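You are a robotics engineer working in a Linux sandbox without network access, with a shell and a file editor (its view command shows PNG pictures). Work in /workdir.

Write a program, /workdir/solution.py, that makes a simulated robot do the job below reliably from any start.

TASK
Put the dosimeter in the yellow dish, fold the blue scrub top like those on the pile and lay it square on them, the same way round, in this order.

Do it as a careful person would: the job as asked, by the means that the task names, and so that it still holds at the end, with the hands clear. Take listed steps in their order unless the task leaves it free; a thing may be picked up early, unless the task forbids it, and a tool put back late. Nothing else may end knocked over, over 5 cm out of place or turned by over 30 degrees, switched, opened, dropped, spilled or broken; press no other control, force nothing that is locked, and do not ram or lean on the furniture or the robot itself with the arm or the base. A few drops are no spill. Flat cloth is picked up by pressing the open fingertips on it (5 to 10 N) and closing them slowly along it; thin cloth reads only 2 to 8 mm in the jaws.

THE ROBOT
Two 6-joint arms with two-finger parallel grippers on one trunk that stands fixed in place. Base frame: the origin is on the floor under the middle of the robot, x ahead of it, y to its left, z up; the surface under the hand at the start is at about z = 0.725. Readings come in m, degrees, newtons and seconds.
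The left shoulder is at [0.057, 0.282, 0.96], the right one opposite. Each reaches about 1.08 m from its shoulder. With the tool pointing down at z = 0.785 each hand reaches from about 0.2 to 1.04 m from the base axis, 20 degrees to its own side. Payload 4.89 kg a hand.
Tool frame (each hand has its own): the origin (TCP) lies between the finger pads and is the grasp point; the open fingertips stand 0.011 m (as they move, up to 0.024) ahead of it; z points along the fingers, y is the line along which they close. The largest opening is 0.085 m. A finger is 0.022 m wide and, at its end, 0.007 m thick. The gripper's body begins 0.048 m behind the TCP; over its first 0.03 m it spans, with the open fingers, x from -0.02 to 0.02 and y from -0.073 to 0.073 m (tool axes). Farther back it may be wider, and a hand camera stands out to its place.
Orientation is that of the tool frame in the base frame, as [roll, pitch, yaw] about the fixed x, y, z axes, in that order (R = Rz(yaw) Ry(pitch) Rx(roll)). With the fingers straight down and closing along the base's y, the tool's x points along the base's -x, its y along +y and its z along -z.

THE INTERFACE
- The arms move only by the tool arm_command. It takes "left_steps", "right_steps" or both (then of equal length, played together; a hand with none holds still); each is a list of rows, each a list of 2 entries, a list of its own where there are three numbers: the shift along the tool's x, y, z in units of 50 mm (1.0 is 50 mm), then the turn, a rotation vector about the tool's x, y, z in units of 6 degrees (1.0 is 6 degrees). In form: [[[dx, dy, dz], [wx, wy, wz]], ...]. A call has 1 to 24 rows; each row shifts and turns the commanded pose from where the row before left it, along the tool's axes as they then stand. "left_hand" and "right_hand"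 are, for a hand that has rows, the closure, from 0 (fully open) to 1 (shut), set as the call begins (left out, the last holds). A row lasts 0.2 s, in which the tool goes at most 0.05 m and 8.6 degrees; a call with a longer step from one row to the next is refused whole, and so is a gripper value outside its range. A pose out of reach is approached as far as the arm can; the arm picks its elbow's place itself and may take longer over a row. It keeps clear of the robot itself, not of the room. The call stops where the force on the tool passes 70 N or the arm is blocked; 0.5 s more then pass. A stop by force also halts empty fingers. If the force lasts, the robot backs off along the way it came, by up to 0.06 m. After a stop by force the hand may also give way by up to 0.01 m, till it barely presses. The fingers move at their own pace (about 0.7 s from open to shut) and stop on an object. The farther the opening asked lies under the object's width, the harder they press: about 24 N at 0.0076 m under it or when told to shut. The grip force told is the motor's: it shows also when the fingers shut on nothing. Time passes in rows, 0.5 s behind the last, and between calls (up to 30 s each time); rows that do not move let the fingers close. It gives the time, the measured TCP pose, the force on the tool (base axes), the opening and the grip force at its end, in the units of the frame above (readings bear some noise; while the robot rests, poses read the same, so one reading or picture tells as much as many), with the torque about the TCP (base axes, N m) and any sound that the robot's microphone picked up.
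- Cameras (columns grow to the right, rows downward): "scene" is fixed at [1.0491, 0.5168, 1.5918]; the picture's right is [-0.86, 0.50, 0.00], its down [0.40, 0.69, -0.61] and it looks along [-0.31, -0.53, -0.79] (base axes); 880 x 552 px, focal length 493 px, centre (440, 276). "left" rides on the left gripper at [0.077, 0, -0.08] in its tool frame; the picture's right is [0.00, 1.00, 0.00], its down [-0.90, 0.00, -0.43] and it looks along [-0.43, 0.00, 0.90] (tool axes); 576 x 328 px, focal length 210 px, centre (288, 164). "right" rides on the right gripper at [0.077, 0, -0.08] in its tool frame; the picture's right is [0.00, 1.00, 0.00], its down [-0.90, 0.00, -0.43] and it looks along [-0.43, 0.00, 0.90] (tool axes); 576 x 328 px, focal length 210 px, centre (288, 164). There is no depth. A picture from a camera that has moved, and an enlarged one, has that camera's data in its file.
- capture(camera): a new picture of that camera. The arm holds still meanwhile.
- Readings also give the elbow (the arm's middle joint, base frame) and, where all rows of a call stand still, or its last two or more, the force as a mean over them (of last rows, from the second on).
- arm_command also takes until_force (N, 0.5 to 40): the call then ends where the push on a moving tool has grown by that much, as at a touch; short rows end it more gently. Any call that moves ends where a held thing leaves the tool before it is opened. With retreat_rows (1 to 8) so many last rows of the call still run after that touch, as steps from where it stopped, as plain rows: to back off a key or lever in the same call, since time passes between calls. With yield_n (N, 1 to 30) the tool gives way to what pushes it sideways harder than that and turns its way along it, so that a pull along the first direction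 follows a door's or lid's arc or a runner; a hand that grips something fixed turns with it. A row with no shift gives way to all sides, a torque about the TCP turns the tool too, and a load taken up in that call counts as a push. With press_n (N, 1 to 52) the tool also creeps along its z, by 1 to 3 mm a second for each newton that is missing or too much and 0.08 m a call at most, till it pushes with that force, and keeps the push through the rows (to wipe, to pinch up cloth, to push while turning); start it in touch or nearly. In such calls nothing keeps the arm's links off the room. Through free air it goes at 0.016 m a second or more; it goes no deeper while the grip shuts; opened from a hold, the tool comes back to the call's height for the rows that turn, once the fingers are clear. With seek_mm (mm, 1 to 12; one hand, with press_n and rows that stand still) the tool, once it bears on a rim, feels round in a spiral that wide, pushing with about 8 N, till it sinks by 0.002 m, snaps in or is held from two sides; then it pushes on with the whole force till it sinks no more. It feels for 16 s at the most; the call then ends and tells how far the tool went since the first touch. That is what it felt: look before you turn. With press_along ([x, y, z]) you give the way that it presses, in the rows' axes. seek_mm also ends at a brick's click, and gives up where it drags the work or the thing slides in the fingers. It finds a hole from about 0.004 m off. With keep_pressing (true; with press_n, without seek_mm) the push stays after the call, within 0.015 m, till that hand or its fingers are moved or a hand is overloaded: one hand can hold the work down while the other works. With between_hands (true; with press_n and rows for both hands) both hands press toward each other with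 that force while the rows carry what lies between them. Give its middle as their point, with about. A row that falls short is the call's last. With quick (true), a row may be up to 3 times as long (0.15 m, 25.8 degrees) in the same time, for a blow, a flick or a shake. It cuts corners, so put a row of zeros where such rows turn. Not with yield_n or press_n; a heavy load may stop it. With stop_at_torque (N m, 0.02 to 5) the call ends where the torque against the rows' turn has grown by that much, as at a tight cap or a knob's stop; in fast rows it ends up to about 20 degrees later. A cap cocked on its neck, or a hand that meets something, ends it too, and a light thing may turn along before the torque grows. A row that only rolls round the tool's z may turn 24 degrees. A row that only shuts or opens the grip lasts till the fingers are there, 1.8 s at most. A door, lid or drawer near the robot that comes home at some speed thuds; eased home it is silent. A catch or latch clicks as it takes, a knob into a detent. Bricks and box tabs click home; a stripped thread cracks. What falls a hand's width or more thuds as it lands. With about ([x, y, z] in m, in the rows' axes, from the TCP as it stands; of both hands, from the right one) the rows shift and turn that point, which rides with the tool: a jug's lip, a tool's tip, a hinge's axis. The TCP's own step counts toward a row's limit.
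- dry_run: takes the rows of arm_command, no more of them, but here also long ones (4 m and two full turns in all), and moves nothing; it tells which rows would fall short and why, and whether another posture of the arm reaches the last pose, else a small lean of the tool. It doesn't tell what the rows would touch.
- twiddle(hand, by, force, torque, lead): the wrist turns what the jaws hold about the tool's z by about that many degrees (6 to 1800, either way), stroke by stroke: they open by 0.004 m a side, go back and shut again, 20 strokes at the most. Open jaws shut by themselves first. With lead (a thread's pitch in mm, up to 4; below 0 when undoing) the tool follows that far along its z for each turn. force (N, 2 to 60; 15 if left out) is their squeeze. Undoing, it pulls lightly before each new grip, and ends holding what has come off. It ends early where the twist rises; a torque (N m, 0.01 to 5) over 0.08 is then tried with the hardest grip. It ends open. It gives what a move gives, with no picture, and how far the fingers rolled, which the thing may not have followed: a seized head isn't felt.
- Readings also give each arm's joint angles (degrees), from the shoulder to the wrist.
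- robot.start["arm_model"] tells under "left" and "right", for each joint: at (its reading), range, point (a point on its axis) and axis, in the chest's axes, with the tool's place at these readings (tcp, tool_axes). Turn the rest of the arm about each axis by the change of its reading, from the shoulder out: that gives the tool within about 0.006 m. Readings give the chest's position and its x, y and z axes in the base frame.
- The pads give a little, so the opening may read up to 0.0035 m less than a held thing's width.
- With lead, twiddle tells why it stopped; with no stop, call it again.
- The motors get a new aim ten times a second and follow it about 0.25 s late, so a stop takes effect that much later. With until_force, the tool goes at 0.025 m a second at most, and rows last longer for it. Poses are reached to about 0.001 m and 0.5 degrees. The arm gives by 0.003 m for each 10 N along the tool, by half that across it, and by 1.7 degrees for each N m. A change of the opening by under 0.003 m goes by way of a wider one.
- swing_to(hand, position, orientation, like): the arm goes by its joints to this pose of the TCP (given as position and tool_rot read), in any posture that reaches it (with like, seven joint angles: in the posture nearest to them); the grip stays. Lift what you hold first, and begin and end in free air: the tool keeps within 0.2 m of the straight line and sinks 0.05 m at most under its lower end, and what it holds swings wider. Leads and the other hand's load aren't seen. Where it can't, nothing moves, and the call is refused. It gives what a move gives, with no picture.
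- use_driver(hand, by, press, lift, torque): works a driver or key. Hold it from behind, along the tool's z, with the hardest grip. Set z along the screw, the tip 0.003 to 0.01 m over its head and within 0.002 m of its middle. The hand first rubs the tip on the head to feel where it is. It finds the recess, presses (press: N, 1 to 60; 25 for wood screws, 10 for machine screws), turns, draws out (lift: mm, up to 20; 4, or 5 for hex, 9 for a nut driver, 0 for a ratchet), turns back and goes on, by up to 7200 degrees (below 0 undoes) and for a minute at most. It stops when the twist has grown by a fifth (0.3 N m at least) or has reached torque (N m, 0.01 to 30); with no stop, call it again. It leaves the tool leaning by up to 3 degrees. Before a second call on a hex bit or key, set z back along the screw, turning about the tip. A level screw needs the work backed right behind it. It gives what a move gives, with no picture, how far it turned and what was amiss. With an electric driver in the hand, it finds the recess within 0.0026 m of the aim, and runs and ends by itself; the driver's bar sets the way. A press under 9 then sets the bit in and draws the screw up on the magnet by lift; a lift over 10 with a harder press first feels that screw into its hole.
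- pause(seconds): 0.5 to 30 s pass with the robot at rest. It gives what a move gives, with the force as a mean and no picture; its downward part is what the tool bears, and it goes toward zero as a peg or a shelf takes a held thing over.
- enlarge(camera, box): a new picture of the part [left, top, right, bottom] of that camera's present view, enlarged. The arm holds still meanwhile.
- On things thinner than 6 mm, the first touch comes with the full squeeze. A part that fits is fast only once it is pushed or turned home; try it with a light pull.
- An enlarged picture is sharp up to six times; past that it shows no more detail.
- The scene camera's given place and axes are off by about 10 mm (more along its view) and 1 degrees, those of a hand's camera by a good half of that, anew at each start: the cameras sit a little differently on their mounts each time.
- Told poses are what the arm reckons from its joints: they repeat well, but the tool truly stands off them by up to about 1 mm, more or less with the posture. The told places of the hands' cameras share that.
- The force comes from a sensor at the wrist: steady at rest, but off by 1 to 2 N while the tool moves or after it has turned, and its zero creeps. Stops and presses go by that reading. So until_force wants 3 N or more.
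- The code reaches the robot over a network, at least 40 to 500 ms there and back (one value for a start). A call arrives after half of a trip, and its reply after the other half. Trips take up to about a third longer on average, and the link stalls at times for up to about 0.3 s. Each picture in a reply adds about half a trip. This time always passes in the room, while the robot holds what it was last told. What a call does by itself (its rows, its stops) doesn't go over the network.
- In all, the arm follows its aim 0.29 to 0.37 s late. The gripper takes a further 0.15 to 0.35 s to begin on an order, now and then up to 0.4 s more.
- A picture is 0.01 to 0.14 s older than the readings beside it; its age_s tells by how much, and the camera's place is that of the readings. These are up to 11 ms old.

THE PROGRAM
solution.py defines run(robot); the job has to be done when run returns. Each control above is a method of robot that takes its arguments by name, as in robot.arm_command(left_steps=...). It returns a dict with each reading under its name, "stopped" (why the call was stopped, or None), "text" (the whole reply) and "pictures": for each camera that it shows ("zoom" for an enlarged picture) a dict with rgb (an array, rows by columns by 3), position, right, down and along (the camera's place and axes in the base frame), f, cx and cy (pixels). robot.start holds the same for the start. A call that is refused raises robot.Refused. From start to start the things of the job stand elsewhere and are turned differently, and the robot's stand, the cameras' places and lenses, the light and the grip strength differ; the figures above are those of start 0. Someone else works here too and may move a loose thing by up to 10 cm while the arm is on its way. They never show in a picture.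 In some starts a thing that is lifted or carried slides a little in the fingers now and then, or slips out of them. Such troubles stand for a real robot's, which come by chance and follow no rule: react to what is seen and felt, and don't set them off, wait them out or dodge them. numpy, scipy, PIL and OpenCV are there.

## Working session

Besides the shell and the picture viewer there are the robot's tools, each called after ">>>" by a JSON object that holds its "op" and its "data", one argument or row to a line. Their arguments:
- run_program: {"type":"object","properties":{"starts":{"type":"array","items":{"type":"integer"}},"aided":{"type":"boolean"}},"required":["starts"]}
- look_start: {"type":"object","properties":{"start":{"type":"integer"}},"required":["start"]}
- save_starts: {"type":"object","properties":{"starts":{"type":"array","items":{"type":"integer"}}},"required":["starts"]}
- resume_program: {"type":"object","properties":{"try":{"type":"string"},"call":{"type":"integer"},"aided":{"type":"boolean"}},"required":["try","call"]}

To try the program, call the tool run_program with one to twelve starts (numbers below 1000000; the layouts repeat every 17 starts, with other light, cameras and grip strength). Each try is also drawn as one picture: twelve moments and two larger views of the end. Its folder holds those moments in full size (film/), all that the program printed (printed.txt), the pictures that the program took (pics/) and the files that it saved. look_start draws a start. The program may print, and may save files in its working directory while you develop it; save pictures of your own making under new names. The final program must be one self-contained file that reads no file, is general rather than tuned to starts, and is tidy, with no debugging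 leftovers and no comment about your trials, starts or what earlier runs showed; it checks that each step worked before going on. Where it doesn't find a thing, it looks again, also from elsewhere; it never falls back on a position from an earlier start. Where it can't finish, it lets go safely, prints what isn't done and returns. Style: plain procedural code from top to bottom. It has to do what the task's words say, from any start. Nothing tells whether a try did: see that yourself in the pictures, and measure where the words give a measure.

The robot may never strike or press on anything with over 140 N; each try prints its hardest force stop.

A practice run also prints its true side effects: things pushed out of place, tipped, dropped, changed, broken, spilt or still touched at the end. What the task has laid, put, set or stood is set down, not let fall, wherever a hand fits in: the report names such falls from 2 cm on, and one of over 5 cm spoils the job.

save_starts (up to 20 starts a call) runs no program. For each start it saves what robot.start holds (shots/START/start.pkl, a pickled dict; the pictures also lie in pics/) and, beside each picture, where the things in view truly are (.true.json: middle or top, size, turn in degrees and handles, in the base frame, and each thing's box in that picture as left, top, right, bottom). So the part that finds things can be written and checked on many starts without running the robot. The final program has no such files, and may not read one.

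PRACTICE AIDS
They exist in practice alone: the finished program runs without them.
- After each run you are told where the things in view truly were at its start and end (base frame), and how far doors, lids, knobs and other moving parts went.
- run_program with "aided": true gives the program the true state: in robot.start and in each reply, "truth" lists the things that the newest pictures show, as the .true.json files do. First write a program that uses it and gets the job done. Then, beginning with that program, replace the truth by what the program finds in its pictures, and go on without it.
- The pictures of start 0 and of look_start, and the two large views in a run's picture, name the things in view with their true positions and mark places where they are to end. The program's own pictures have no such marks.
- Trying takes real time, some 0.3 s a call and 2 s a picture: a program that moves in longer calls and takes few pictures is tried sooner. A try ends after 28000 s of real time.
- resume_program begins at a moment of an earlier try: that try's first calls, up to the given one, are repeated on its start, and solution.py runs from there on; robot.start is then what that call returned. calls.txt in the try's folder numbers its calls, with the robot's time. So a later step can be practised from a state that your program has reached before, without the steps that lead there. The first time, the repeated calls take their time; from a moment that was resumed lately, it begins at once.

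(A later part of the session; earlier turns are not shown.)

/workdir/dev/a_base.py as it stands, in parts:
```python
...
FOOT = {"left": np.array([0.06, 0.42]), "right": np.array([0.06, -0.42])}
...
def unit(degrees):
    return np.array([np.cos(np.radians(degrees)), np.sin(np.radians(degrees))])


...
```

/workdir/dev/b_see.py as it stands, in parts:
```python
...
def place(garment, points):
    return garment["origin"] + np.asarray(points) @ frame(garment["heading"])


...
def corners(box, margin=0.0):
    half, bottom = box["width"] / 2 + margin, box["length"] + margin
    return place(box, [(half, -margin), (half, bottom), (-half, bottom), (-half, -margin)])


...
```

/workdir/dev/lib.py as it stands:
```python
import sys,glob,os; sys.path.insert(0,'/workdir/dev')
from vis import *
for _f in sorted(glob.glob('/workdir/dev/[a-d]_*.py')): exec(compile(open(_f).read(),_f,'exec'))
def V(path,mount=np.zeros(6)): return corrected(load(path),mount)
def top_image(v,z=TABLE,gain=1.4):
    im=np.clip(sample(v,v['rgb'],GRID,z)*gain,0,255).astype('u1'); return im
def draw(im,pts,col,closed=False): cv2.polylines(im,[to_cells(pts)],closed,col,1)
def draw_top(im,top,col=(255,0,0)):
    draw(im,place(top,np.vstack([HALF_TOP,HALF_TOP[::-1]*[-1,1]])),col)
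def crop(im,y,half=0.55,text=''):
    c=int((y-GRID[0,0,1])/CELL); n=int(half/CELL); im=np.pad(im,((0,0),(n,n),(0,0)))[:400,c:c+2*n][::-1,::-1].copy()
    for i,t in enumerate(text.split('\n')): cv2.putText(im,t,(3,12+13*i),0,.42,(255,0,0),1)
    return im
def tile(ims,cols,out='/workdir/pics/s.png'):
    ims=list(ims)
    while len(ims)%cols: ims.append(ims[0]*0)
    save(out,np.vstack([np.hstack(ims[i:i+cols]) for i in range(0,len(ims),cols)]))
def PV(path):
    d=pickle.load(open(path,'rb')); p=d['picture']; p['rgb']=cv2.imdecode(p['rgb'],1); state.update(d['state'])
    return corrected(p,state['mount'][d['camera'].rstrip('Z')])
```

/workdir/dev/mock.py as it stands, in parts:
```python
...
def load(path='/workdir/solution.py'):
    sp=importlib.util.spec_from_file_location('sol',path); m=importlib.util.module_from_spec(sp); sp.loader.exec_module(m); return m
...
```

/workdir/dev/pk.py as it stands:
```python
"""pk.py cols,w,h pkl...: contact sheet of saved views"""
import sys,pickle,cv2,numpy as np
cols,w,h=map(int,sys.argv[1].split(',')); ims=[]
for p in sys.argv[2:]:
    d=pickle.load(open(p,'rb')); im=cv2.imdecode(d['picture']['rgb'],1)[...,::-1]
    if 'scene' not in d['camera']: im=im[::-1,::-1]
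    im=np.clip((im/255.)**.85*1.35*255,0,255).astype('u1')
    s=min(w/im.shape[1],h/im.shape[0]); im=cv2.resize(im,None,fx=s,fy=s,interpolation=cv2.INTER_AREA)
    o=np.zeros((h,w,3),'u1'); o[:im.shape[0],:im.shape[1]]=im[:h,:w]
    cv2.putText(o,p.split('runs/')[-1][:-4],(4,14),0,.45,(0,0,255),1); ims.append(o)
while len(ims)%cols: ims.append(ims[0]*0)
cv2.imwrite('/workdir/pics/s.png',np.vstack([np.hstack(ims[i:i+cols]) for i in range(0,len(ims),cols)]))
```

View /workdir/pics/s.png

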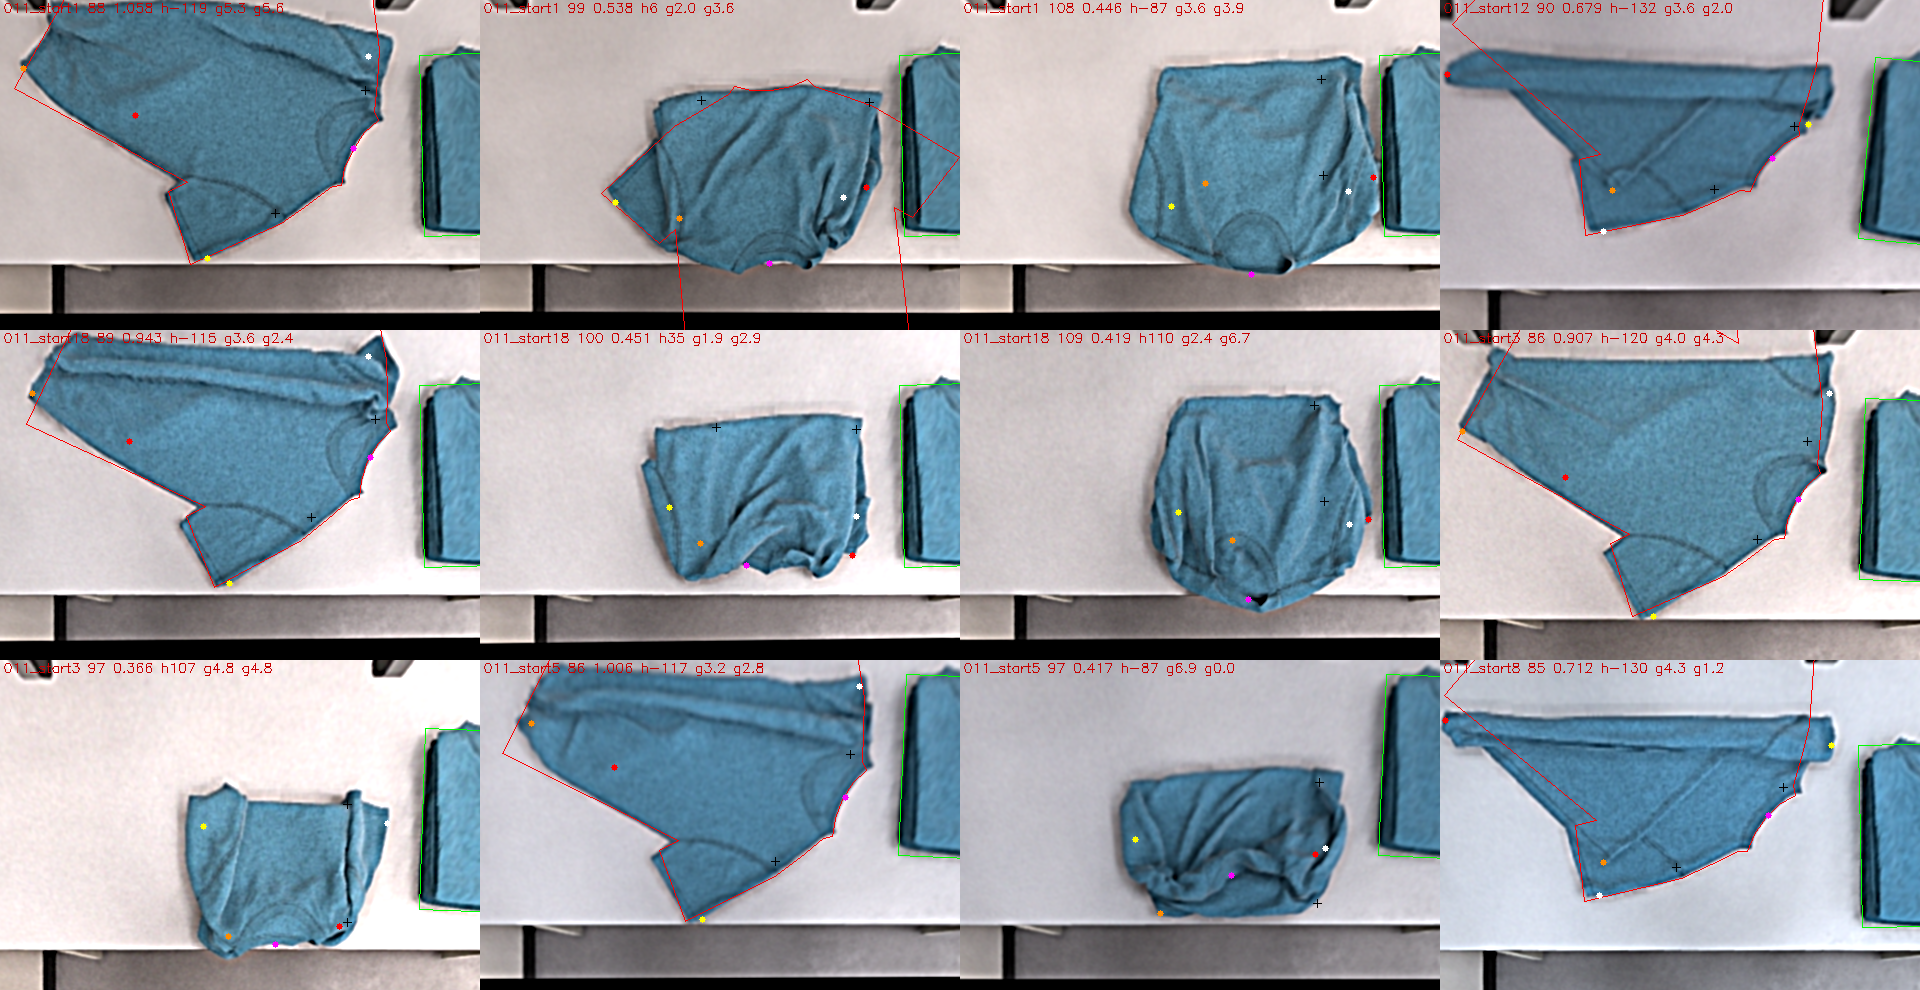

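```bash
cd /workdir; cat > /tmp/r.py <<'E'
exec(open('/workdir/dev/lib.py').read())
import json
L=json.load(open('dev/layouts.json'))
for k,l in L.items():
    p={'origin':np.array(l['c'])+0.18*unit(l['yaw']),'heading':l['yaw'],'width':.28,'length':.36}
    pts=place(p,[(0.12,0.055),(0.12,0.34),(-0.12,0.34),(-0.12,0.055)])
    c=corners(p)
    print(k,'xe',l['xe'],'c',np.round(l['c'],2),'yaw',l['yaw'],'near gap %.3f'%(c[:,0].min()-l['xe']),'L: FL,NL,NR',np.round(np.linalg.norm(pts[:3]-FOOT['left'],axis=1),2),'R: FL,FR',np.round(np.linalg.norm(pts[[0,3]]-FOOT['right'],axis=1),2), {a:b for a,b in l.items() if a not in('xe','c','yaw')})
E
python3 /tmp/r.py; cat dev/mock2.py; ls runs/011_start3 | head -100 | tr '\n' ' '
```

```text
0 xe 0.61 c [ 0.85 -0.22] yaw 4.0 near gap 0.048 L: FL,NL,NR [1.04 0.82 1.  ] R: FL,FR [0.96 0.92] {'dish': [0.823, -0.502, 0.729], 'dos': [0.78, 0.084, 0.733], 'top': [0.915, 0.372, 0.764]}
1 xe 0.61 c [ 0.85 -0.2 ] yaw 2.0 near gap 0.059 L: FL,NL,NR [1.04 0.81 0.98] R: FL,FR [0.98 0.93] {'dish': [0.819, -0.467, 0.729], 'dos': [0.769, 0.104, 0.733], 'top': [0.869, 0.298, 0.764]}
2 xe 0.56 c [ 0.82 -0.1 ] yaw 3.0 near gap 0.068 L: FL,NL,NR [0.96 0.72 0.88] R: FL,FR [0.98 0.91] {'dish': [0.765, -0.341, 0.729], 'dos': [0.772, 0.157, 0.733], 'top': [0.78, 0.382, 0.764]}
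3 xe 0.56 c [ 0.82 -0.29] yaw -2.0 near gap 0.075 L: FL,NL,NR [1.07 0.84 1.02] R: FL,FR [0.92 0.88] {'dish': [0.789, -0.549, 0.729], 'dos': [0.783, -0.059, 0.733], 'top': [0.799, 0.213, 0.764]}
4 xe 0.56 c [ 0.79 -0.1 ] yaw -2.0 near gap 0.041 L: FL,NL,NR [0.94 0.69 0.84] R: FL,FR [0.96 0.87] {'dish': [0.657, -0.351, 0.729], 'dos': [0.672, 0.161, 0.733], 'top': [0.86, 0.448, 0.764]}
5 xe 0.61 c [ 0.93 -0.19] yaw -2.0 near gap 0.132 L: FL,NL,NR [1.11 0.86 1.01] R: FL,FR [1.05 0.99] {'dish': [0.778, -0.438, 0.729], 'dos': [0.744, 0.053, 0.733], 'top': [0.879, 0.447, 0.764]}
7 xe 0.56 c [ 0.82 -0.47] yaw -5.0 near gap 0.070 L: FL,NL,NR [1.19 0.97 1.16] R: FL,FR [0.9  0.89] {'dish': [0.761, -0.738, 0.729], 'dos': [0.713, -0.181, 0.733], 'top': [0.86, 0.034, 0.764]}
8 xe 0.56 c [ 0.79 -0.14] yaw 1.0 near gap 0.051 L: FL,NL,NR [0.96 0.72 0.9 ] R: FL,FR [0.94 0.87] {'dish': [0.697, -0.382, 0.729], 'dos': [0.675, 0.074, 0.733], 'top': [0.892, 0.46, 0.764]}
9 xe 0.56 c [ 0.91 -0.31] yaw -5.0 near gap 0.160 L: FL,NL,NR [1.17 0.92 1.08] R: FL,FR [1.01 0.97] {'dish': [0.66, -0.578, 0.729], 'dos': [0.644, -0.092, 0.733], 'top': [0.893, 0.21, 0.764]}
10 xe 0.61 c [ 0.85 -0.15] yaw 4.0 near gap 0.055 L: FL,NL,NR [1.01 0.78 0.95] R: FL,FR [0.99 0.94] {'dish': [0.808, -0.393, 0.729], 'dos': [0.849, 0.108, 0.733], 'top': [0.853, 0.39, 0.764]}
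12 xe 0.56 c [ 0.83 -0.09] yaw -5.0 near gap 0.081 L: FL,NL,NR [0.99 0.73 0.86] R: FL,FR [1.01 0.91] {'dish': [0.766, -0.356, 0.729], 'dos': [0.747, 0.132, 0.733], 'top': [0.792, 0.503, 0.764]}
13 xe 0.56 c [ 0.83 -0.49] yaw -3.0 near gap 0.081 L: FL,NL,NR [1.2  0.99 1.18] R: FL,FR [0.9  0.91] {'dish': [0.672, -0.759, 0.729], 'dos': [0.765, -0.252, 0.733], 'top': [0.847, 0.021, 0.764]}
14 xe 0.61 c [ 0.87 -0.14] yaw 6.0 near gap 0.067 L: FL,NL,NR [1.02 0.79 0.96] R: FL,FR [1.01 0.96] {'dish': [0.76, -0.39, 0.729], 'dos': [0.804, 0.18, 0.733], 'top': [0.948, 0.441, 0.764]}
15 xe 0.56 c [ 0.78 -0.09] yaw 3.0 near gap 0.038 L: FL,NL,NR [0.93 0.69 0.86] R: FL,FR [0.96 0.88] {'dish': [0.709, -0.34, 0.729], 'dos': [0.653, 0.169, 0.733], 'top': [0.884, 0.52, 0.764]}
6 xe 0.61 c [ 0.87 -0.21] yaw 3 near gap 0.073 L: FL,NL,NR [1.06 0.83 1.  ] R: FL,FR [0.99 0.95] {}
11 xe 0.66 c [ 0.9  -0.17] yaw 1 near gap 0.058 L: FL,NL,NR [1.07 0.83 0.99] R: FL,FR [1.03 0.98] {}
16 xe 0.56 c [ 0.86 -0.08] yaw 2 near gap 0.115 L: FL,NL,NR [0.99 0.74 0.89] R: FL,FR [1.03 0.96] {}
"""mock with a crude renderer: flat polygons"""
import sys; sys.path.insert(0,'/workdir/dev')
from mock import *
import cv2,os
os.makedirs('/tmp/mk',exist_ok=True); os.chdir('/tmp/mk'); os.system('rm -f *')
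LAY=json.load(open('/workdir/dev/layouts.json'))
class M2(Mock):
    def __init__(s,m,st):
        super().__init__(m,st); s.l=LAY[str(st)]; s.dos=np.array(s.l['dos'][:2]); s.held=None
    def arm_command(s,**k):
        r=super().arm_command(**k)
        for h in ('left','right'):
            p=np.array(r[h+'_position'])
            if k.get(h+'_hand')==1 and np.linalg.norm(p[:2]-s.dos)<.03: s.held=h; r[h+'_finger_gap']=.031
            elif h+'_hand' in k and s.held==h: s.held=None; s.dos=p[:2]
        return r
    def render(s,cam,box=None):
        if cam=='scene': return s.start['pictures']['scene']
        R=Rotation.from_euler('xyz',s.r[cam+'_tool_rot'],degrees=True).as_matrix(); a=np.radians(25.5)
        p=dict(position=np.array(s.r[cam+'_position'])+R@[.077,0,-.08],right=R@[0,1,0],down=R@[-np.cos(a),0,-np.sin(a)],along=R@[-np.sin(a),0,np.cos(a)],f=210.,cx=288.,cy=164.,rgb=np.full((328,576,3),150,'u1'))
        if box: z=576/(box[2]-box[0]); assert box[0]>=0 and box[2]<=576 and box[1]>=0 and box[3]<=328; p.update(f=210*z,cx=(288-box[0])*z,cy=(164-box[1])*z)
        v=s.m.corrected(p,np.array([.005,-.004,.008,.01,0,.005]))
        def rect(c,w,l,yaw,z,col):
            q=s.m.place({'origin':np.array(c[:2]),'heading':yaw},np.array([(1,1),(1,-1),(-1,-1),(-1,1)])*[w/2,l/2]); q=np.column_stack([q,[z]*4])
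            if ((q-v['position'])@v['axes'])[:,2].min()>.02: cv2.fillConvexPoly(p['rgb'],(s.m.to_pixels(v,q)*16).astype('i4'),col,cv2.LINE_AA,4)
        for yy in np.arange(-.8,.9,.1): rect((s.l['xe']-.1,yy),.11,.2,0,.725,(100,100,100))
        rect(s.l['c'],.286,.36,s.l['yaw'],.76,(40,90,110)); rect(s.l['dish'],.1,.12,20,.747,(200,170,30)); rect(s.l['top'],.2,.2,30,.73,(40,90,110))
        rect(s.dos,.034,.058,30,.742,(20,20,20)); rect(s.dos,.028,.049,30,.742,(200,170,30))
        return p
    def capture(s,camera): return dict(s.r,pictures={camera:s.render(camera)})
    def enlarge(s,camera,box): return dict(s.r,pictures={'zoom':s.render(camera,box)})
for st in sys.argv[1:]:
    m=load(); rb=M2(m,int(st)); print('start',st); m.run(rb); print(' t',rb.r['t'])
calls.txt film film.png log.txt pics printed.txt solution.py v002_right.pkl v004_right.pkl v006_left.pkl v008_left.pkl v009_leftZ.pkl v011_left.pkl v012_leftZ.pkl v014_left.pkl v015_leftZ.pkl v017_left.pkl v018_leftZ.pkl v020_left.pkl v021_leftZ.pkl v023_left.pkl v024_leftZ.pkl v026_right.pkl v028_right.pkl v029_rightZ.pkl v031_right.pkl v032_rightZ.pkl v034_right.pkl v035_rightZ.pkl v037_right.pkl v038_rightZ.pkl v040_right.pkl v041_rightZ.pkl v043_right.pkl v044_rightZ.pkl v046_right.pkl v048_right.pkl v049_right.pkl v051_right.pkl v060_right.pkl v061_right.pkl v063_right.pkl v065_left.pkl v067_left.pkl v073_scene.pkl v077_right.pkl v086_left.pkl v087_leftZ.pkl v092_scene.pkl v097_left.pkl v103_scene.pkl v106_scene.pkl v109_right.pkl v110_rightZ.pkl v111_scene.pkl v112_sceneZ.pkl v119_right.pkl v120_rightZ.pkl v121_scene.pkl v122_sceneZ.pkl 
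```

```bash
cd /workdir; for s in 1 18 3; do ls runs/011_start$s/*.pkl | tail -14 | tr '\n' ' '; echo; done; grep -h press_n runs/01[01]_*/log.txt | cut -c1-230 | head -70
```

```text
runs/011_start1/v075_scene.pkl runs/011_start1/v079_right.pkl runs/011_start1/v088_left.pkl runs/011_start1/v089_leftZ.pkl runs/011_start1/v094_scene.pkl runs/011_start1/v099_left.pkl runs/011_start1/v104_scene.pkl runs/011_start1/v108_left.pkl runs/011_start1/v115_scene.pkl runs/011_start1/v118_scene.pkl runs/011_start1/v121_right.pkl runs/011_start1/v122_rightZ.pkl runs/011_start1/v123_scene.pkl runs/011_start1/v124_sceneZ.pkl 
runs/011_start18/v076_scene.pkl runs/011_start18/v080_right.pkl runs/011_start18/v089_left.pkl runs/011_start18/v090_leftZ.pkl runs/011_start18/v095_scene.pkl runs/011_start18/v100_left.pkl runs/011_start18/v105_scene.pkl runs/011_start18/v109_left.pkl runs/011_start18/v115_scene.pkl runs/011_start18/v118_scene.pkl runs/011_start18/v121_right.pkl runs/011_start18/v122_rightZ.pkl runs/011_start18/v123_scene.pkl runs/011_start18/v124_sceneZ.pkl 
runs/011_start3/v086_left.pkl runs/011_start3/v087_leftZ.pkl runs/011_start3/v092_scene.pkl runs/011_start3/v097_left.pkl runs/011_start3/v103_scene.pkl runs/011_start3/v106_scene.pkl runs/011_start3/v109_right.pkl runs/011_start3/v110_rightZ.pkl runs/011_start3/v111_scene.pkl runs/011_start3/v112_sceneZ.pkl runs/011_start3/v119_right.pkl runs/011_start3/v120_rightZ.pkl runs/011_start3/v121_scene.pkl runs/011_start3/v122_sceneZ.pkl 
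[  99.5   283] call74 3r 6.3s l [0.815, 0.447, 0.755, 1, 0, 86] F[2.9, 1.5, 6.9] g0.0064 {'press_n': 7} 
[ 123.0   671] call83 3r 3.3s r [0.729, 0.027, 0.757, 0, 0, 8] F[0.1, 1.1, 7.8] g0.0040 {'press_n': 7} 
[ 176.4  1261] call103 3r 2.5s l [0.742, 0.04, 0.756, 0, 0, -46] F[-1.7, -2.1, 7.3] g0.0059 {'press_n': 7} 
[ 205.2  1584] call112 3r 6.3s r [0.839, 0.005, 0.751, 0, 0, -14] F[-0.6, 0.8, 6.5] g0.0055 {'press_n': 7} 
[ 110.0   364] call73 3r 6.5s l [0.766, 0.246, 0.754, 1, 0, -70] F[0.8, -1.4, 7.3] g0.0048 {'press_n': 7} 
[ 137.0   782] call82 3r 2.8s r [0.829, 0.098, 0.752, 6, 2, 20] F[0.3, 0.9, 8.4] g0.0020 {'press_n': 7} 
[ 172.4  1248] call95 3r 6.5s r [0.68, 0.248, 0.752, 1, 0, 53] F[1.5, 1.1, 6.8] g0.0036 {'press_n': 7} 
[ 209.9  1564] call107 3r 6.5s l [0.775, 0.651, 0.751, 0, 0, -88] F[-1.8, -1.6, 8.0] g0.0039 {'press_n': 7} 
[ 232.9  1792] call116 3r 3.5s l [0.749, 0.3, 0.755, 0, 0, -85] F[-0.2, -1.7, 7.2] g0.0039 r [0.768, 0.072, 0.753, 0, 0, -86] F[-5.7, -3.4, 6.7] g0.0031 {'press_n': 7} 
[ 265.6  2205] call127 3r 6.5s l [0.706, 0.298, 0.749, 0, 0, -89] F[-1.0, -0.5, 6.3] g0.0000 r [0.711, 0.047, 0.752, 0, 0, -89] F[-6.2, -3.3, 6.9] g0.0039 {'press_n': 7} 
[  81.2   241] call74 3r 6.2s l [0.674, 0.542, 0.755, 1, 1, -73] F[2.9, 2.3, 6.8] g0.0064 {'press_n': 7} 
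[ 103.1   596] call83 3r 2.1s r [0.608, 0.168, 0.754, 0, 0, -38] F[-0.1, -0.8, 7.1] g0.0052 {'press_n': 7} 
[  83.8   229] call70 3r 2.8s l [0.683, 0.214, 0.753, 1, 0, 84] F[7.7, 6.2, 6.6] g0.0043 {'press_n': 7} 
[ 108.9   631] call79 3r 6.2s r [0.682, 0.018, 0.752, 0, 0, -48] F[-0.4, 2.0, 7.6] g0.0000 {'press_n': 7} 
[  76.1   262] call70 3r 6.1s l [0.795, 0.367, 0.754, 0, 0, -54] F[3.5, -0.2, 6.2] g0.0041 {'press_n': 7} 
[  99.5   623] call79 3r 2.4s r [0.844, 0.115, 0.752, 12, 5, 23] F[0.0, 2.2, 6.5] g0.0020 {'press_n': 7} 
[ 128.5  1044] call92 3r 2.9s r [0.668, 0.248, 0.751, 0, 0, 52] F[-0.4, 1.1, 6.8] g0.0020 {'press_n': 7} 
[ 164.5  1340] call104 3r 6.1s l [0.77, 0.684, 0.751, 0, 0, -88] F[2.5, -0.3, 6.8] g0.0043 {'press_n': 7} 
[ 187.1  1555] call113 3r 6.1s l [0.742, 0.326, 0.755, 0, 0, -84] F[3.8, -0.6, 7.4] g0.0069 r [0.766, 0.097, 0.754, 1, 1, -84] F[6.7, -0.1, 6.7] g0.0013 {'press_n': 7} 
[  84.8   278] call73 3r 6.1s l [0.777, 0.51, 0.754, 1, 0, -83] F[2.3, 1.8, 6.4] g0.0043 {'press_n': 7} 
[ 109.5   661] call82 3r 2.5s r [0.592, 0.153, 0.754, 0, 0, -45] F[0.6, -0.8, 7.0] g0.0041 {'press_n': 7} 
[ 153.9  1234] call99 3r 6.1s l [0.906, 0.514, 0.758, 0, 0, 54] F[-2.3, -1.1, 7.4] g0.0043 r [0.759, 0.309, 0.753, 18, 25, 54] F[3.6, -1.7, 8.4] g0.0035 {'press_n': 7} 
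[ 183.3  1511] call110 3r 2.6s l [0.643, 0.327, 0.749, 0, 0, -85] F[-0.2, 1.3, 7.8] g0.0000 r [0.666, 0.084, 0.751, 0, 0, -85] F[-0.4, -1.5, 6.4] g0.0035 {'press_n': 7} 
[ 106.4   338] call73 2r 6.3s l [0.766, 0.244, 0.754, 1, 0, -70] F[2.0, -0.6, 6.9] g0.0039 {'press_n': 7} 
[ 131.6   664] call82 2r 2.7s r [0.756, 0.131, 0.753, 0, 0, -15] F[-1.8, 0.0, 8.0] g0.0020 {'press_n': 7} 
[ 167.2   978] call92 2r 6.3s l [0.712, 0.229, 0.752, 0, 0, -29] F[0.2, -0.7, 7.8] g0.0053 r [0.958, 0.047, 0.754, 30, 6, 11] F[1.7, 0.2, 8.8] g0.0056 {'press_n': 7} 
[ 194.1  1174] call102 2r 2.1s l [0.939, 0.335, 0.753, 0, 0, -90] F[0.1, -1.0, 7.0] g0.0020 r [0.934, 0.001, 0.754, 12, 14, 50] F[0.9, 0.4, 8.1] g0.0036 {'press_n': 7} 
[ 219.9  1346] call111 2r 4.0s l [0.981, 0.057, 0.755, 17, -17, -45] F[-1.7, -2.3, 7.1] g0.0036 r [0.789, 0.052, 0.755, 19, 1, 0] F[2.5, 1.4, 7.5] g0.0039 {'press_n': 7} 
[  79.8   263] call74 2r 6.0s l [0.674, 0.539, 0.755, 0, 0, -73] F[2.7, 1.2, 7.2] g0.0064 {'press_n': 7} 
[ 105.9   647] call83 2r 5.9s r [0.649, 0.209, 0.754, 0, 0, 130] F[3.3, 1.5, 7.0] g0.0064 {'press_n': 7} 
[ 142.5   990] call94 2r 6.0s l [0.76, 0.351, 0.752, 0, 0, -42] F[0.8, 1.9, 7.7] g0.0036 r [0.886, 0.19, 0.753, 24, 27, -132] F[-4.2, -3.4, 5.9] g0.0020 {'press_n': 7} 
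[  92.7   216] call74 2r 2.0s l [0.765, 0.245, 0.754, 1, 0, -70] F[3.6, 3.1, 7.5] g0.0036 {'press_n': 7} 
[ 118.4   590] call83 2r 3.0s r [0.713, 0.143, 0.753, 0, 0, -22] F[2.5, 2.3, 7.0] g0.0024 {'press_n': 7} 
[ 152.0   869] call93 2r 3.4s l [0.765, 0.158, 0.752, 0, 0, -25] F[2.1, 1.3, 5.8] g0.0036 r [0.961, 0.03, 0.755, 30, 8, 15] F[-2.8, 1.7, 7.4] g0.0024 {'press_n': 7} 
[ 181.3  1189] call103 2r 2.4s l [0.944, 0.308, 0.752, 0, 0, -90] F[3.4, 2.6, 6.7] g0.0019 r [0.94, 0.029, 0.753, 10, 29, -110] F[2.2, 1.8, 8.8] g0.0029 {'press_n': 7} 
[ 206.7  1381] call112 2r 4.2s l [0.989, 0.072, 0.754, 19, -16, -40] F[-0.1, 3.7, 6.6] g0.0024 r [0.795, 0.051, 0.756, 18, -3, -9] F[0.7, 1.5, 7.2] g0.0067 {'press_n': 7} 
[  80.7   191] call70 2r 1.8s l [0.681, 0.214, 0.754, 0, 0, -95] F[-4.3, -6.5, 6.9] g0.0036 {'press_n': 7} 
[ 110.4   674] call80 2r 6.0s r [0.677, 0.042, 0.751, 0, 0, -24] F[1.1, -1.0, 7.0] g0.0048 {'press_n': 7} 
[ 144.5  1038] call90 2r 6.0s l [0.721, 0.06, 0.752, 5, -3, -29] F[-1.5, -3.3, 7.2] g0.0040 r [0.917, -0.039, 0.752, 11, -6, -30] F[0.7, 0.7, 7.0] g0.0043 {'press_n': 7} 
[ 174.6  1296] call100 2r 3.8s l [0.85, -0.001, 0.751, 0, 0, -180] F[-7.7, -10.9, 6.8] g0.0048 r [0.614, 0.001, 0.76, 0, 0, 0] F[-0.9, -0.2, 7.0] g0.0048 {'press_n': 7} 
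[ 207.0  1620] call115 2r 2.0s r [0.805, -0.388, 0.793, 0, 0, -2] F[-0.3, 2.3, 7.0] g0.0029 {'press_n': 7} 
[  73.5   172] call70 2r 1.7s l [0.794, 0.368, 0.754, 0, 0, -53] F[3.8, -0.9, 6.1] g0.0032 {'press_n': 7} 
[  95.3   516] call79 2r 1.7s r [0.729, 0.155, 0.751, 1, 0, -20] F[0.9, 0.3, 7.2] g0.0032 {'press_n': 7} 
[ 126.3   773] call90 2r 1.7s l [0.737, 0.2, 0.752, 1, 0, -27] F[2.8, 0.5, 6.0] g0.0032 r [0.95, 0.05, 0.752, 36, -5, 173] F[-3.0, 0.9, 5.9] g0.0028 {'press_n': 7} 
[ 154.2  1034] call100 2r 2.6s l [0.894, 0.073, 0.754, 0, 0, -180] F[4.0, -1.8, 7.1] g0.0069 r [0.652, 0.075, 0.752, 0, 0, 0] F[0.9, 1.2, 6.5] g0.0000 {'press_n': 7} 
[  80.2   249] call70 2r 5.9s l [0.776, 0.513, 0.754, 1, 0, -82] F[3.4, 1.8, 7.1] g0.0032 {'press_n': 7} 
[ 106.9   605] call79 2r 6.1s r [0.591, 0.118, 0.753, 0, 0, -32] F[0.3, -0.9, 8.5] g0.0043 {'press_n': 7} 
[ 143.8   902] call89 2r 5.9s l [0.725, 0.367, 0.751, 0, 0, -40] F[0.7, 0.1, 6.0] g0.0043 r [0.885, 0.151, 0.752, 37, 0, 180] F[2.8, 1.8, 8.3] g0.0012 {'press_n': 7} 
```

```bash
cd /workdir; python3 dev/pk.py 3,640,400 runs/011_start1/v{094_scene,115_scene,118_scene,122_rightZ,124_sceneZ}.pkl runs/011_start3/v{092_scene,103_scene,110_rightZ,112_sceneZ}.pkl; sed -n '/call96/,/call107/p' runs/011_start3/log.txt | cut -c1-260
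```

```text
[ 164.8  1220] call96 7r 3.1s r [0.421, -0.419, 1.088, 0, 0, 0] F[0.1, 0.0, -0.2] g0.0848 l [0.58, 0.279, 1.265, 9, 0, 0] F[1.1, -0.1, 0.0] g0.0852 {'quick': True} 
[ 164.8  1221] pic97 left ([[0.607, 0.015, 0.728], [0.586, 0.238, 0.727], [0.806, 0.289, 0.736], [0.811, -0.079, 0.726]], [0.57, 0.143, 0.729], 0.31, 0.774)
[ 164.8  1222] << look_at_cloth {'origin': array([0.651, 0.317]), 'heading': 107.014, 'fit': '..', 'score': 0.366, 'outline': '..', 'hand': 'left'}
[ 164.8  1222] truth local [[0.125, 0.064], [-0.098, 0.043], [-0.149, 0.263], [0.219, 0.268]] [-0.003  0.027]
[ 164.8  1222] >> folded_length {'origin': array([0.543, 0.14 ]), 'heading': 180, 'fit': '..', 'score': 0.366, 'outline': '..', 'hand': 'left'} [-0.14, 0.14]
[ 164.8  1222] << folded_length 0.311
[ 164.8  1222] >> lay_on_pile {'origin': array([0.543, 0.14 ]), 'heading': 180, 'fit': '..', 'score': 0.366, 'outline': '..', 'hand': 'left'} 0.33
[ 164.8  1222] >> pinch {'left': [array([0.849, 0.   ]), 270], 'right': [array([0.613, 0.   ]), 270]} 0.046 [0, -15, 15, -30, 30, -45, 45] 190
[ 168.8  1227] call98 12r 4.0s l [0.823, 0.013, 0.878, 0, 0, -180] F[-8.0, -9.5, 2.4] g0.0460 r [0.589, -0.019, 0.876, 0, 0, 0] F[-0.1, -0.1, 0.0] g0.0460 {'quick': True} 
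[ 170.8  1242] call99 6r 2.0s l [0.85, 0.0, 0.749, 0, 0, -180] F[-8.0, -8.6, 6.1] g0.0460 r [0.614, 0.002, 0.754, 0, 1, 0] F[-0.5, 3.2, 14.0] g0.0475  
[ 174.6  1296] call100 2r 3.8s l [0.85, -0.001, 0.751, 0, 0, -180] F[-7.7, -10.9, 6.8] g0.0048 r [0.614, 0.001, 0.76, 0, 0, 0] F[-0.9, -0.2, 7.0] g0.0048 {'press_n': 7} 
[ 174.6  1296] << pinch None
[ 180.9  1367] call101 24r 6.3s l [0.818, 0.114, 1.278, 22, -9, -129] F[-6.5, -8.4, 2.4] g0.0048 r [0.675, -0.074, 1.28, 5, 3, 51] F[-0.9, 1.5, 0.2] g0.0043  
[ 185.9  1421] call102 21r 5.0s l [0.672, -0.173, 1.302, 26, -25, -1] F[2.6, 0.6, 0.0] g0.0043 r [0.902, -0.196, 1.3, 35, 9, 148] F[-3.3, 1.4, 0.6] g0.0043  
[ 185.9  1421] peek hang
[ 185.9  1424] pic103 scene ([[0.949, -0.176, 1.252], [0.935, -0.11, 0.872], [0.979, -0.199, 0.804], [0.714, -0.165, 1.225]], [1.0, -0.19, 1.175], 0.1, 1.318)
[ 192.3  1506] call104 24r 6.4s l [0.677, -0.167, 0.834, 3, -24, -1] F[1.8, -1.2, 0.4] g0.0043 r [0.913, -0.18, 0.837, 5, -19, 149] F[-3.2, 0.3, 2.7] g0.0043  
[ 193.9  1531] call105 3r 1.6s l [0.678, -0.146, 0.803, 3, -44, -1] F[2.2, -0.2, 0.9] g0.0043 r [0.912, -0.159, 0.809, 10, -37, 149] F[-3.8, -1.5, 3.5] g0.0043  
[ 193.9  1531] peek laid
[ 193.9  1534] pic106 scene ([[0.937, -0.208, 0.786], [0.898, -0.165, 0.773], [0.976, -0.196, 0.776], [0.718, -0.168, 0.765]], [0.988, -0.278, 0.79], 0.22, 0.832)
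[ 197.2  1561] call107 9r 3.3s l [0.662, -0.106, 0.931, 3, -44, -1] F[2.6, -0.5, -0.2] g0.0324 r [0.888, -0.141, 0.94, 10, -37, 149] F[-3.5, -0.5, 1.4] g0.0324  
```

View /workdir/pics/s.png

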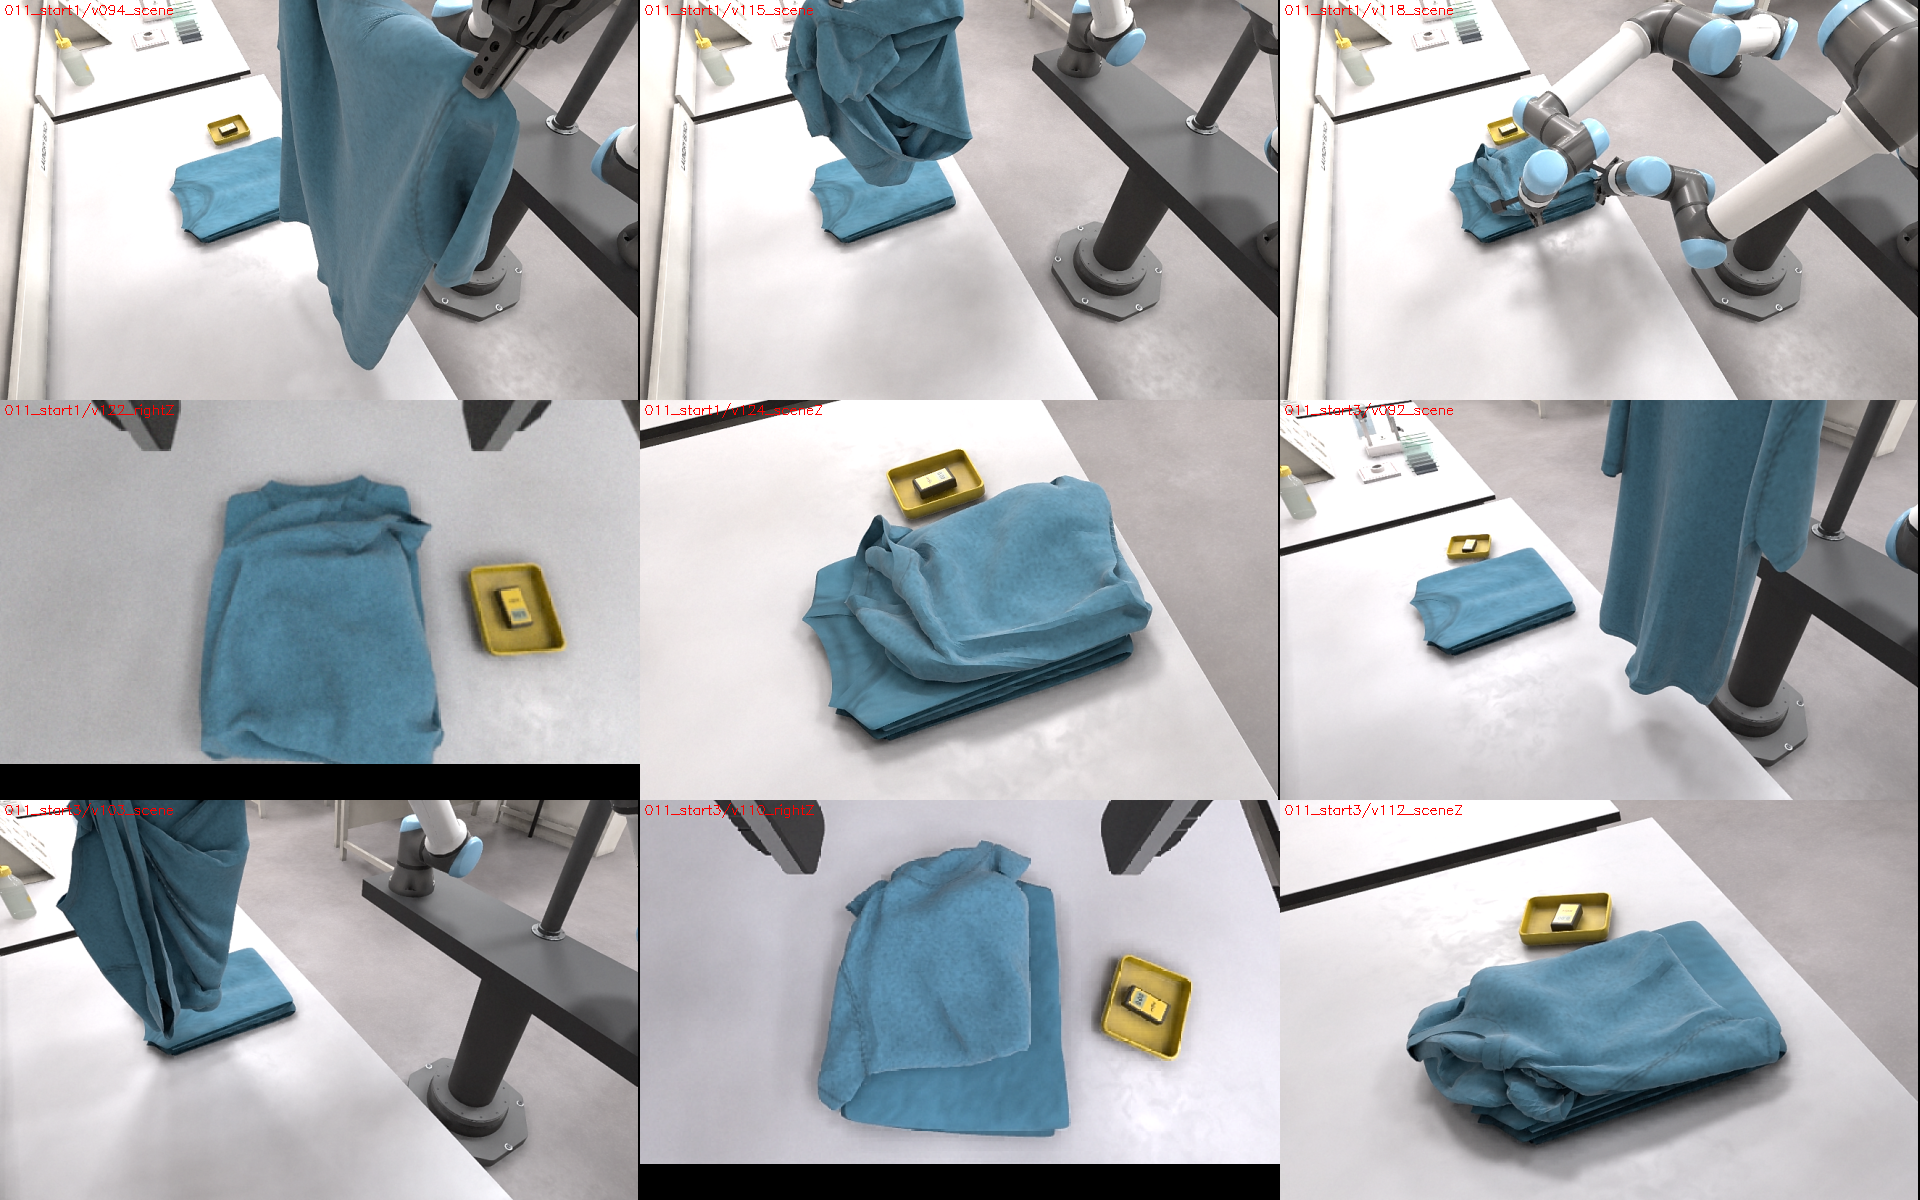

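```bash
cd /workdir; grep -H "truth local" runs/01[01]_*/log.txt | cut -c1-200 | awk '!s[$0]++' | head -60; sed -n '/call90/,/call96/p' runs/011_start1/log.txt | cut -c1-330;  sed -n '/call97/,/pic99/p' runs/011_start1/log.txt | cut -c1-330
```

```text
runs/010_start0/log.txt:[ 147.9  1028] truth local [[0.615, 0.368], [0.214, 0.375], [-0.013, 0.025], [0.15, 0.291]] [0.011 0.055]
runs/010_start0/log.txt:[ 229.1  1878] truth local [[-0.076, 0.742], [0.197, 0.665], [0.333, 0.175], [0.223, 0.454]] [0.196 0.12 ]
runs/010_start1/log.txt:[ 159.6  1084] truth local [[-0.092, 0.417], [-0.171, 0.671], [-0.341, 0.163], [0.224, 0.08]] [0.001 0.015]
runs/010_start1/log.txt:[ 159.6  1098] truth local [[-0.092, 0.417], [-0.171, 0.671], [-0.341, 0.163], [0.224, 0.08]] [0.001 0.015]
runs/010_start1/log.txt:[ 196.8  1460] truth local [[-0.177, 0.672], [-0.038, 0.612], [-0.008, 0.081], [-0.339, 0.165]] [0.008 0.017]
runs/010_start1/log.txt:[ 196.8  1462] truth local [[-0.177, 0.672], [-0.038, 0.612], [-0.008, 0.081], [-0.339, 0.165]] [0.008 0.017]
runs/010_start1/log.txt:[ 209.9  1570] truth local [[-0.177, 0.672], [-0.038, 0.612], [-0.008, 0.081], [-0.339, 0.165]] [0.008 0.017]
runs/010_start1/log.txt:[ 221.4  1689] truth local [[-0.193, 0.102], [-0.145, 0.208], [-0.017, 0.082], [-0.335, 0.177]] [0.    0.017]
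runs/010_start1/log.txt:[ 251.7  2118] truth local [[0.115, 0.105], [0.155, 0.239], [-0.178, 0.183], [0.029, 0.128]] [0.002 0.014]
runs/010_start1/log.txt:[ 251.7  2120] truth local [[0.115, 0.105], [0.155, 0.239], [-0.178, 0.183], [0.029, 0.128]] [0.002 0.014]
runs/010_start12/log.txt:[ 125.3   939] truth local [[-0.264, 0.627], [-0.258, 0.206], [0.111, -0.03], [-0.325, 0.174]] [0.004 0.009]
runs/010_start12/log.txt:[ 125.3   948] truth local [[-0.264, 0.627], [-0.258, 0.206], [0.111, -0.03], [-0.325, 0.174]] [0.004 0.009]
runs/010_start12/log.txt:[ 136.4  1037] truth local [[-0.257, 0.142], [-0.267, 0.196], [0.106, -0.025], [-0.333, 0.162]] [-0.002  0.012]
runs/010_start5/log.txt:[ 121.0   933] truth local [[-0.091, 0.42], [-0.135, 0.613], [-0.337, 0.161], [0.205, 0.095]] [0.007 0.017]
runs/010_start5/log.txt:[ 121.0   943] truth local [[-0.091, 0.42], [-0.135, 0.613], [-0.337, 0.161], [0.205, 0.095]] [0.007 0.017]
runs/010_start5/log.txt:[ 152.7  1261] truth local [[-0.182, 0.678], [-0.042, 0.61], [-0.009, 0.078], [-0.337, 0.167]] [0.008 0.017]
runs/010_start5/log.txt:[ 152.7  1263] truth local [[-0.182, 0.678], [-0.042, 0.61], [-0.009, 0.078], [-0.337, 0.167]] [0.008 0.017]
runs/010_start5/log.txt:[ 164.5  1342] truth local [[-0.182, 0.678], [-0.042, 0.61], [-0.009, 0.078], [-0.337, 0.167]] [0.008 0.017]
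runs/010_start5/log.txt:[ 175.3  1432] truth local [[-0.18, 0.12], [-0.145, 0.204], [-0.011, 0.075], [-0.329, 0.178]] [0.005 0.015]
runs/010_start8/log.txt:[ 129.9  1019] truth local [[-0.267, 0.646], [-0.275, 0.217], [0.133, 0.009], [-0.336, 0.16]] [0.003 0.011]
runs/010_start8/log.txt:[ 129.9  1031] truth local [[-0.267, 0.646], [-0.275, 0.217], [0.133, 0.009], [-0.336, 0.16]] [0.003 0.011]
runs/010_start8/log.txt:[ 141.3  1109] truth local [[-0.297, 0.117], [-0.277, 0.197], [0.13, 0.004], [-0.335, 0.16]] [0.    0.009]
runs/010_start8/log.txt:[ 173.8  1456] truth local [[0.005, 0.174], [0.078, 0.188], [-0.266, 0.206], [0.046, 0.135]] [0.004 0.014]
runs/010_start8/log.txt:[ 173.8  1458] truth local [[0.005, 0.174], [0.078, 0.188], [-0.266, 0.206], [0.046, 0.135]] [0.004 0.014]
runs/011_start1/log.txt:[ 153.8   870] truth local [[-0.155, 0.428], [-0.181, 0.671], [-0.333, 0.164], [0.177, 0.08]] [0.002 0.016]
runs/011_start1/log.txt:[ 153.8   872] truth local [[-0.155, 0.428], [-0.181, 0.671], [-0.333, 0.164], [0.177, 0.08]] [0.002 0.016]
runs/011_start1/log.txt:[ 185.9  1144] truth local [[0.195, 0.191], [-0.18, 0.13], [-0.308, 0.163], [0.148, 0.172]] [-0.     0.041]
runs/011_start1/log.txt:[ 209.8  1298] truth local [[0.24, 0.194], [-0.096, 0.184], [-0.166, 0.14], [0.189, 0.166]] [-0.005  0.003]
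runs/011_start12/log.txt:[ 130.7   886] truth local [[-0.306, 0.607], [-0.257, 0.206], [0.103, 0.003], [-0.332, 0.165]] [0.005 0.011]
runs/011_start12/log.txt:[ 130.7   887] truth local [[-0.306, 0.607], [-0.257, 0.206], [0.103, 0.003], [-0.332, 0.165]] [0.005 0.011]
runs/011_start18/log.txt:[ 142.0   803] truth local [[-0.168, 0.463], [-0.162, 0.679], [-0.338, 0.162], [0.191, 0.105]] [0.008 0.014]
runs/011_start18/log.txt:[ 142.0   805] truth local [[-0.168, 0.463], [-0.162, 0.679], [-0.338, 0.162], [0.191, 0.105]] [0.008 0.014]
runs/011_start18/log.txt:[ 172.5  1147] truth local [[0.166, 0.1], [-0.136, 0.124], [-0.199, 0.194], [0.176, 0.177]] [-0.046  0.078]
runs/011_start18/log.txt:[ 196.8  1313] truth local [[0.221, 0.152], [-0.054, 0.138], [-0.155, 0.203], [0.182, 0.147]] [-0.033  0.016]
runs/011_start3/log.txt:[ 133.1   951] truth local [[-0.185, 0.442], [-0.206, 0.666], [-0.339, 0.152], [0.222, 0.065]] [0.006 0.013]
runs/011_start3/log.txt:[ 133.1   952] truth local [[-0.185, 0.442], [-0.206, 0.666], [-0.339, 0.152], [0.222, 0.065]] [0.006 0.013]
runs/011_start3/log.txt:[ 164.8  1222] truth local [[0.125, 0.064], [-0.098, 0.043], [-0.149, 0.263], [0.219, 0.268]] [-0.003  0.027]
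runs/011_start5/log.txt:[ 117.7   733] truth local [[-0.149, 0.451], [-0.145, 0.64], [-0.339, 0.159], [0.218, 0.09]] [0.007 0.013]
runs/011_start5/log.txt:[ 117.7   734] truth local [[-0.149, 0.451], [-0.145, 0.64], [-0.339, 0.159], [0.218, 0.09]] [0.007 0.013]
runs/011_start5/log.txt:[ 145.2   974] truth local [[0.133, 0.168], [-0.176, 0.051], [-0.227, 0.197], [0.152, 0.18]] [-0.036  0.126]
runs/011_start8/log.txt:[ 130.4   818] truth local [[-0.262, 0.631], [-0.275, 0.207], [0.196, 0.009], [-0.33, 0.17]] [0.008 0.014]
runs/011_start8/log.txt:[ 130.4   820] truth local [[-0.262, 0.631], [-0.275, 0.207], [0.196, 0.009], [-0.33, 0.17]] [0.008 0.014]
[ 158.6   876] call90 9r 4.8s l [0.682, 0.238, 0.877, 0, 0, -30] F[0.5, 0.0, -0.2] g0.0316 r [0.925, 0.035, 0.877, 29, 5, 11] F[0.7, 1.1, -0.6] g0.0319 {'quick': True} 
[ 160.9   889] call91 6r 2.3s l [0.712, 0.229, 0.751, 0, 0, -29] F[-0.2, -0.4, 6.4] g0.0319 r [0.956, 0.047, 0.754, 30, 6, 11] F[2.0, 1.6, 5.3] g0.0319  
[ 167.2   978] call92 2r 6.3s l [0.712, 0.229, 0.752, 0, 0, -29] F[0.2, -0.7, 7.8] g0.0053 r [0.958, 0.047, 0.754, 30, 6, 11] F[1.7, 0.2, 8.8] g0.0056 {'press_n': 7} 
[ 167.2   978] << pinch None
[ 171.0  1027] call93 13r 3.8s l [0.721, 0.391, 1.417, 24, -1, -84] F[0.4, -2.0, -1.7] g0.0028 r [0.719, 0.072, 1.445, 38, 29, -44] F[-0.3, 0.4, 1.2] g0.0031 {'quick': True} 
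[ 171.0  1027] peek hang
[ 171.0  1032] pic94 scene ([[0.775, 0.006, 0.861], [0.752, 0.39, 0.801], [0.759, 0.449, 1.264], [0.681, 0.045, 1.302]], [0.691, 0.198, 1.373], 0.12, 1.441)
[ 178.0  1099] call95 24r 7.0s l [0.727, 0.39, 0.864, 0, 0, -84] F[0.7, -1.3, -0.8] g0.0028 r [0.728, 0.081, 0.88, 0, 0, -45] F[-1.5, -1.7, -0.1] g0.0028  
[ 179.9  1117] call96 4r 1.9s l [0.647, 0.389, 0.763, 0, 0, -84] F[0.4, -1.3, -0.9] g0.0028 r [0.648, 0.082, 0.764, 0, 0, -45] F[-1.5, -0.9, 2.2] g0.0028  
[ 183.4  1140] call97 9r 3.5s l [0.628, 0.391, 0.903, 0, 0, -84] F[0.6, -1.3, -1.5] g0.0319 r [0.634, 0.07, 0.902, 0, 0, -45] F[-1.7, -1.6, -0.5] g0.0319  
[ 183.4  1140] >> look_at_cloth
[ 185.9  1143] call98 7r 2.5s r [0.421, -0.419, 1.087, 0, 0, 0] F[0.2, -0.4, -0.3] g0.0848 l [0.63, 0.36, 1.266, 9, 0, 0] F[0.0, 0.0, -0.6] g0.0851 {'quick': True} 
[ 185.9  1144] pic99 left ([[0.763, 0.006, 0.731], [0.702, 0.381, 0.73], [0.735, 0.509, 0.735], [0.744, 0.053, 0.735]], [0.613, 0.201, 0.727], 0.44, 0.774)
```

```bash
cd /workdir; python3 dev/tops.py 4,2 runs/010_start{1,5,8,0}
```

```text
(no output)
```

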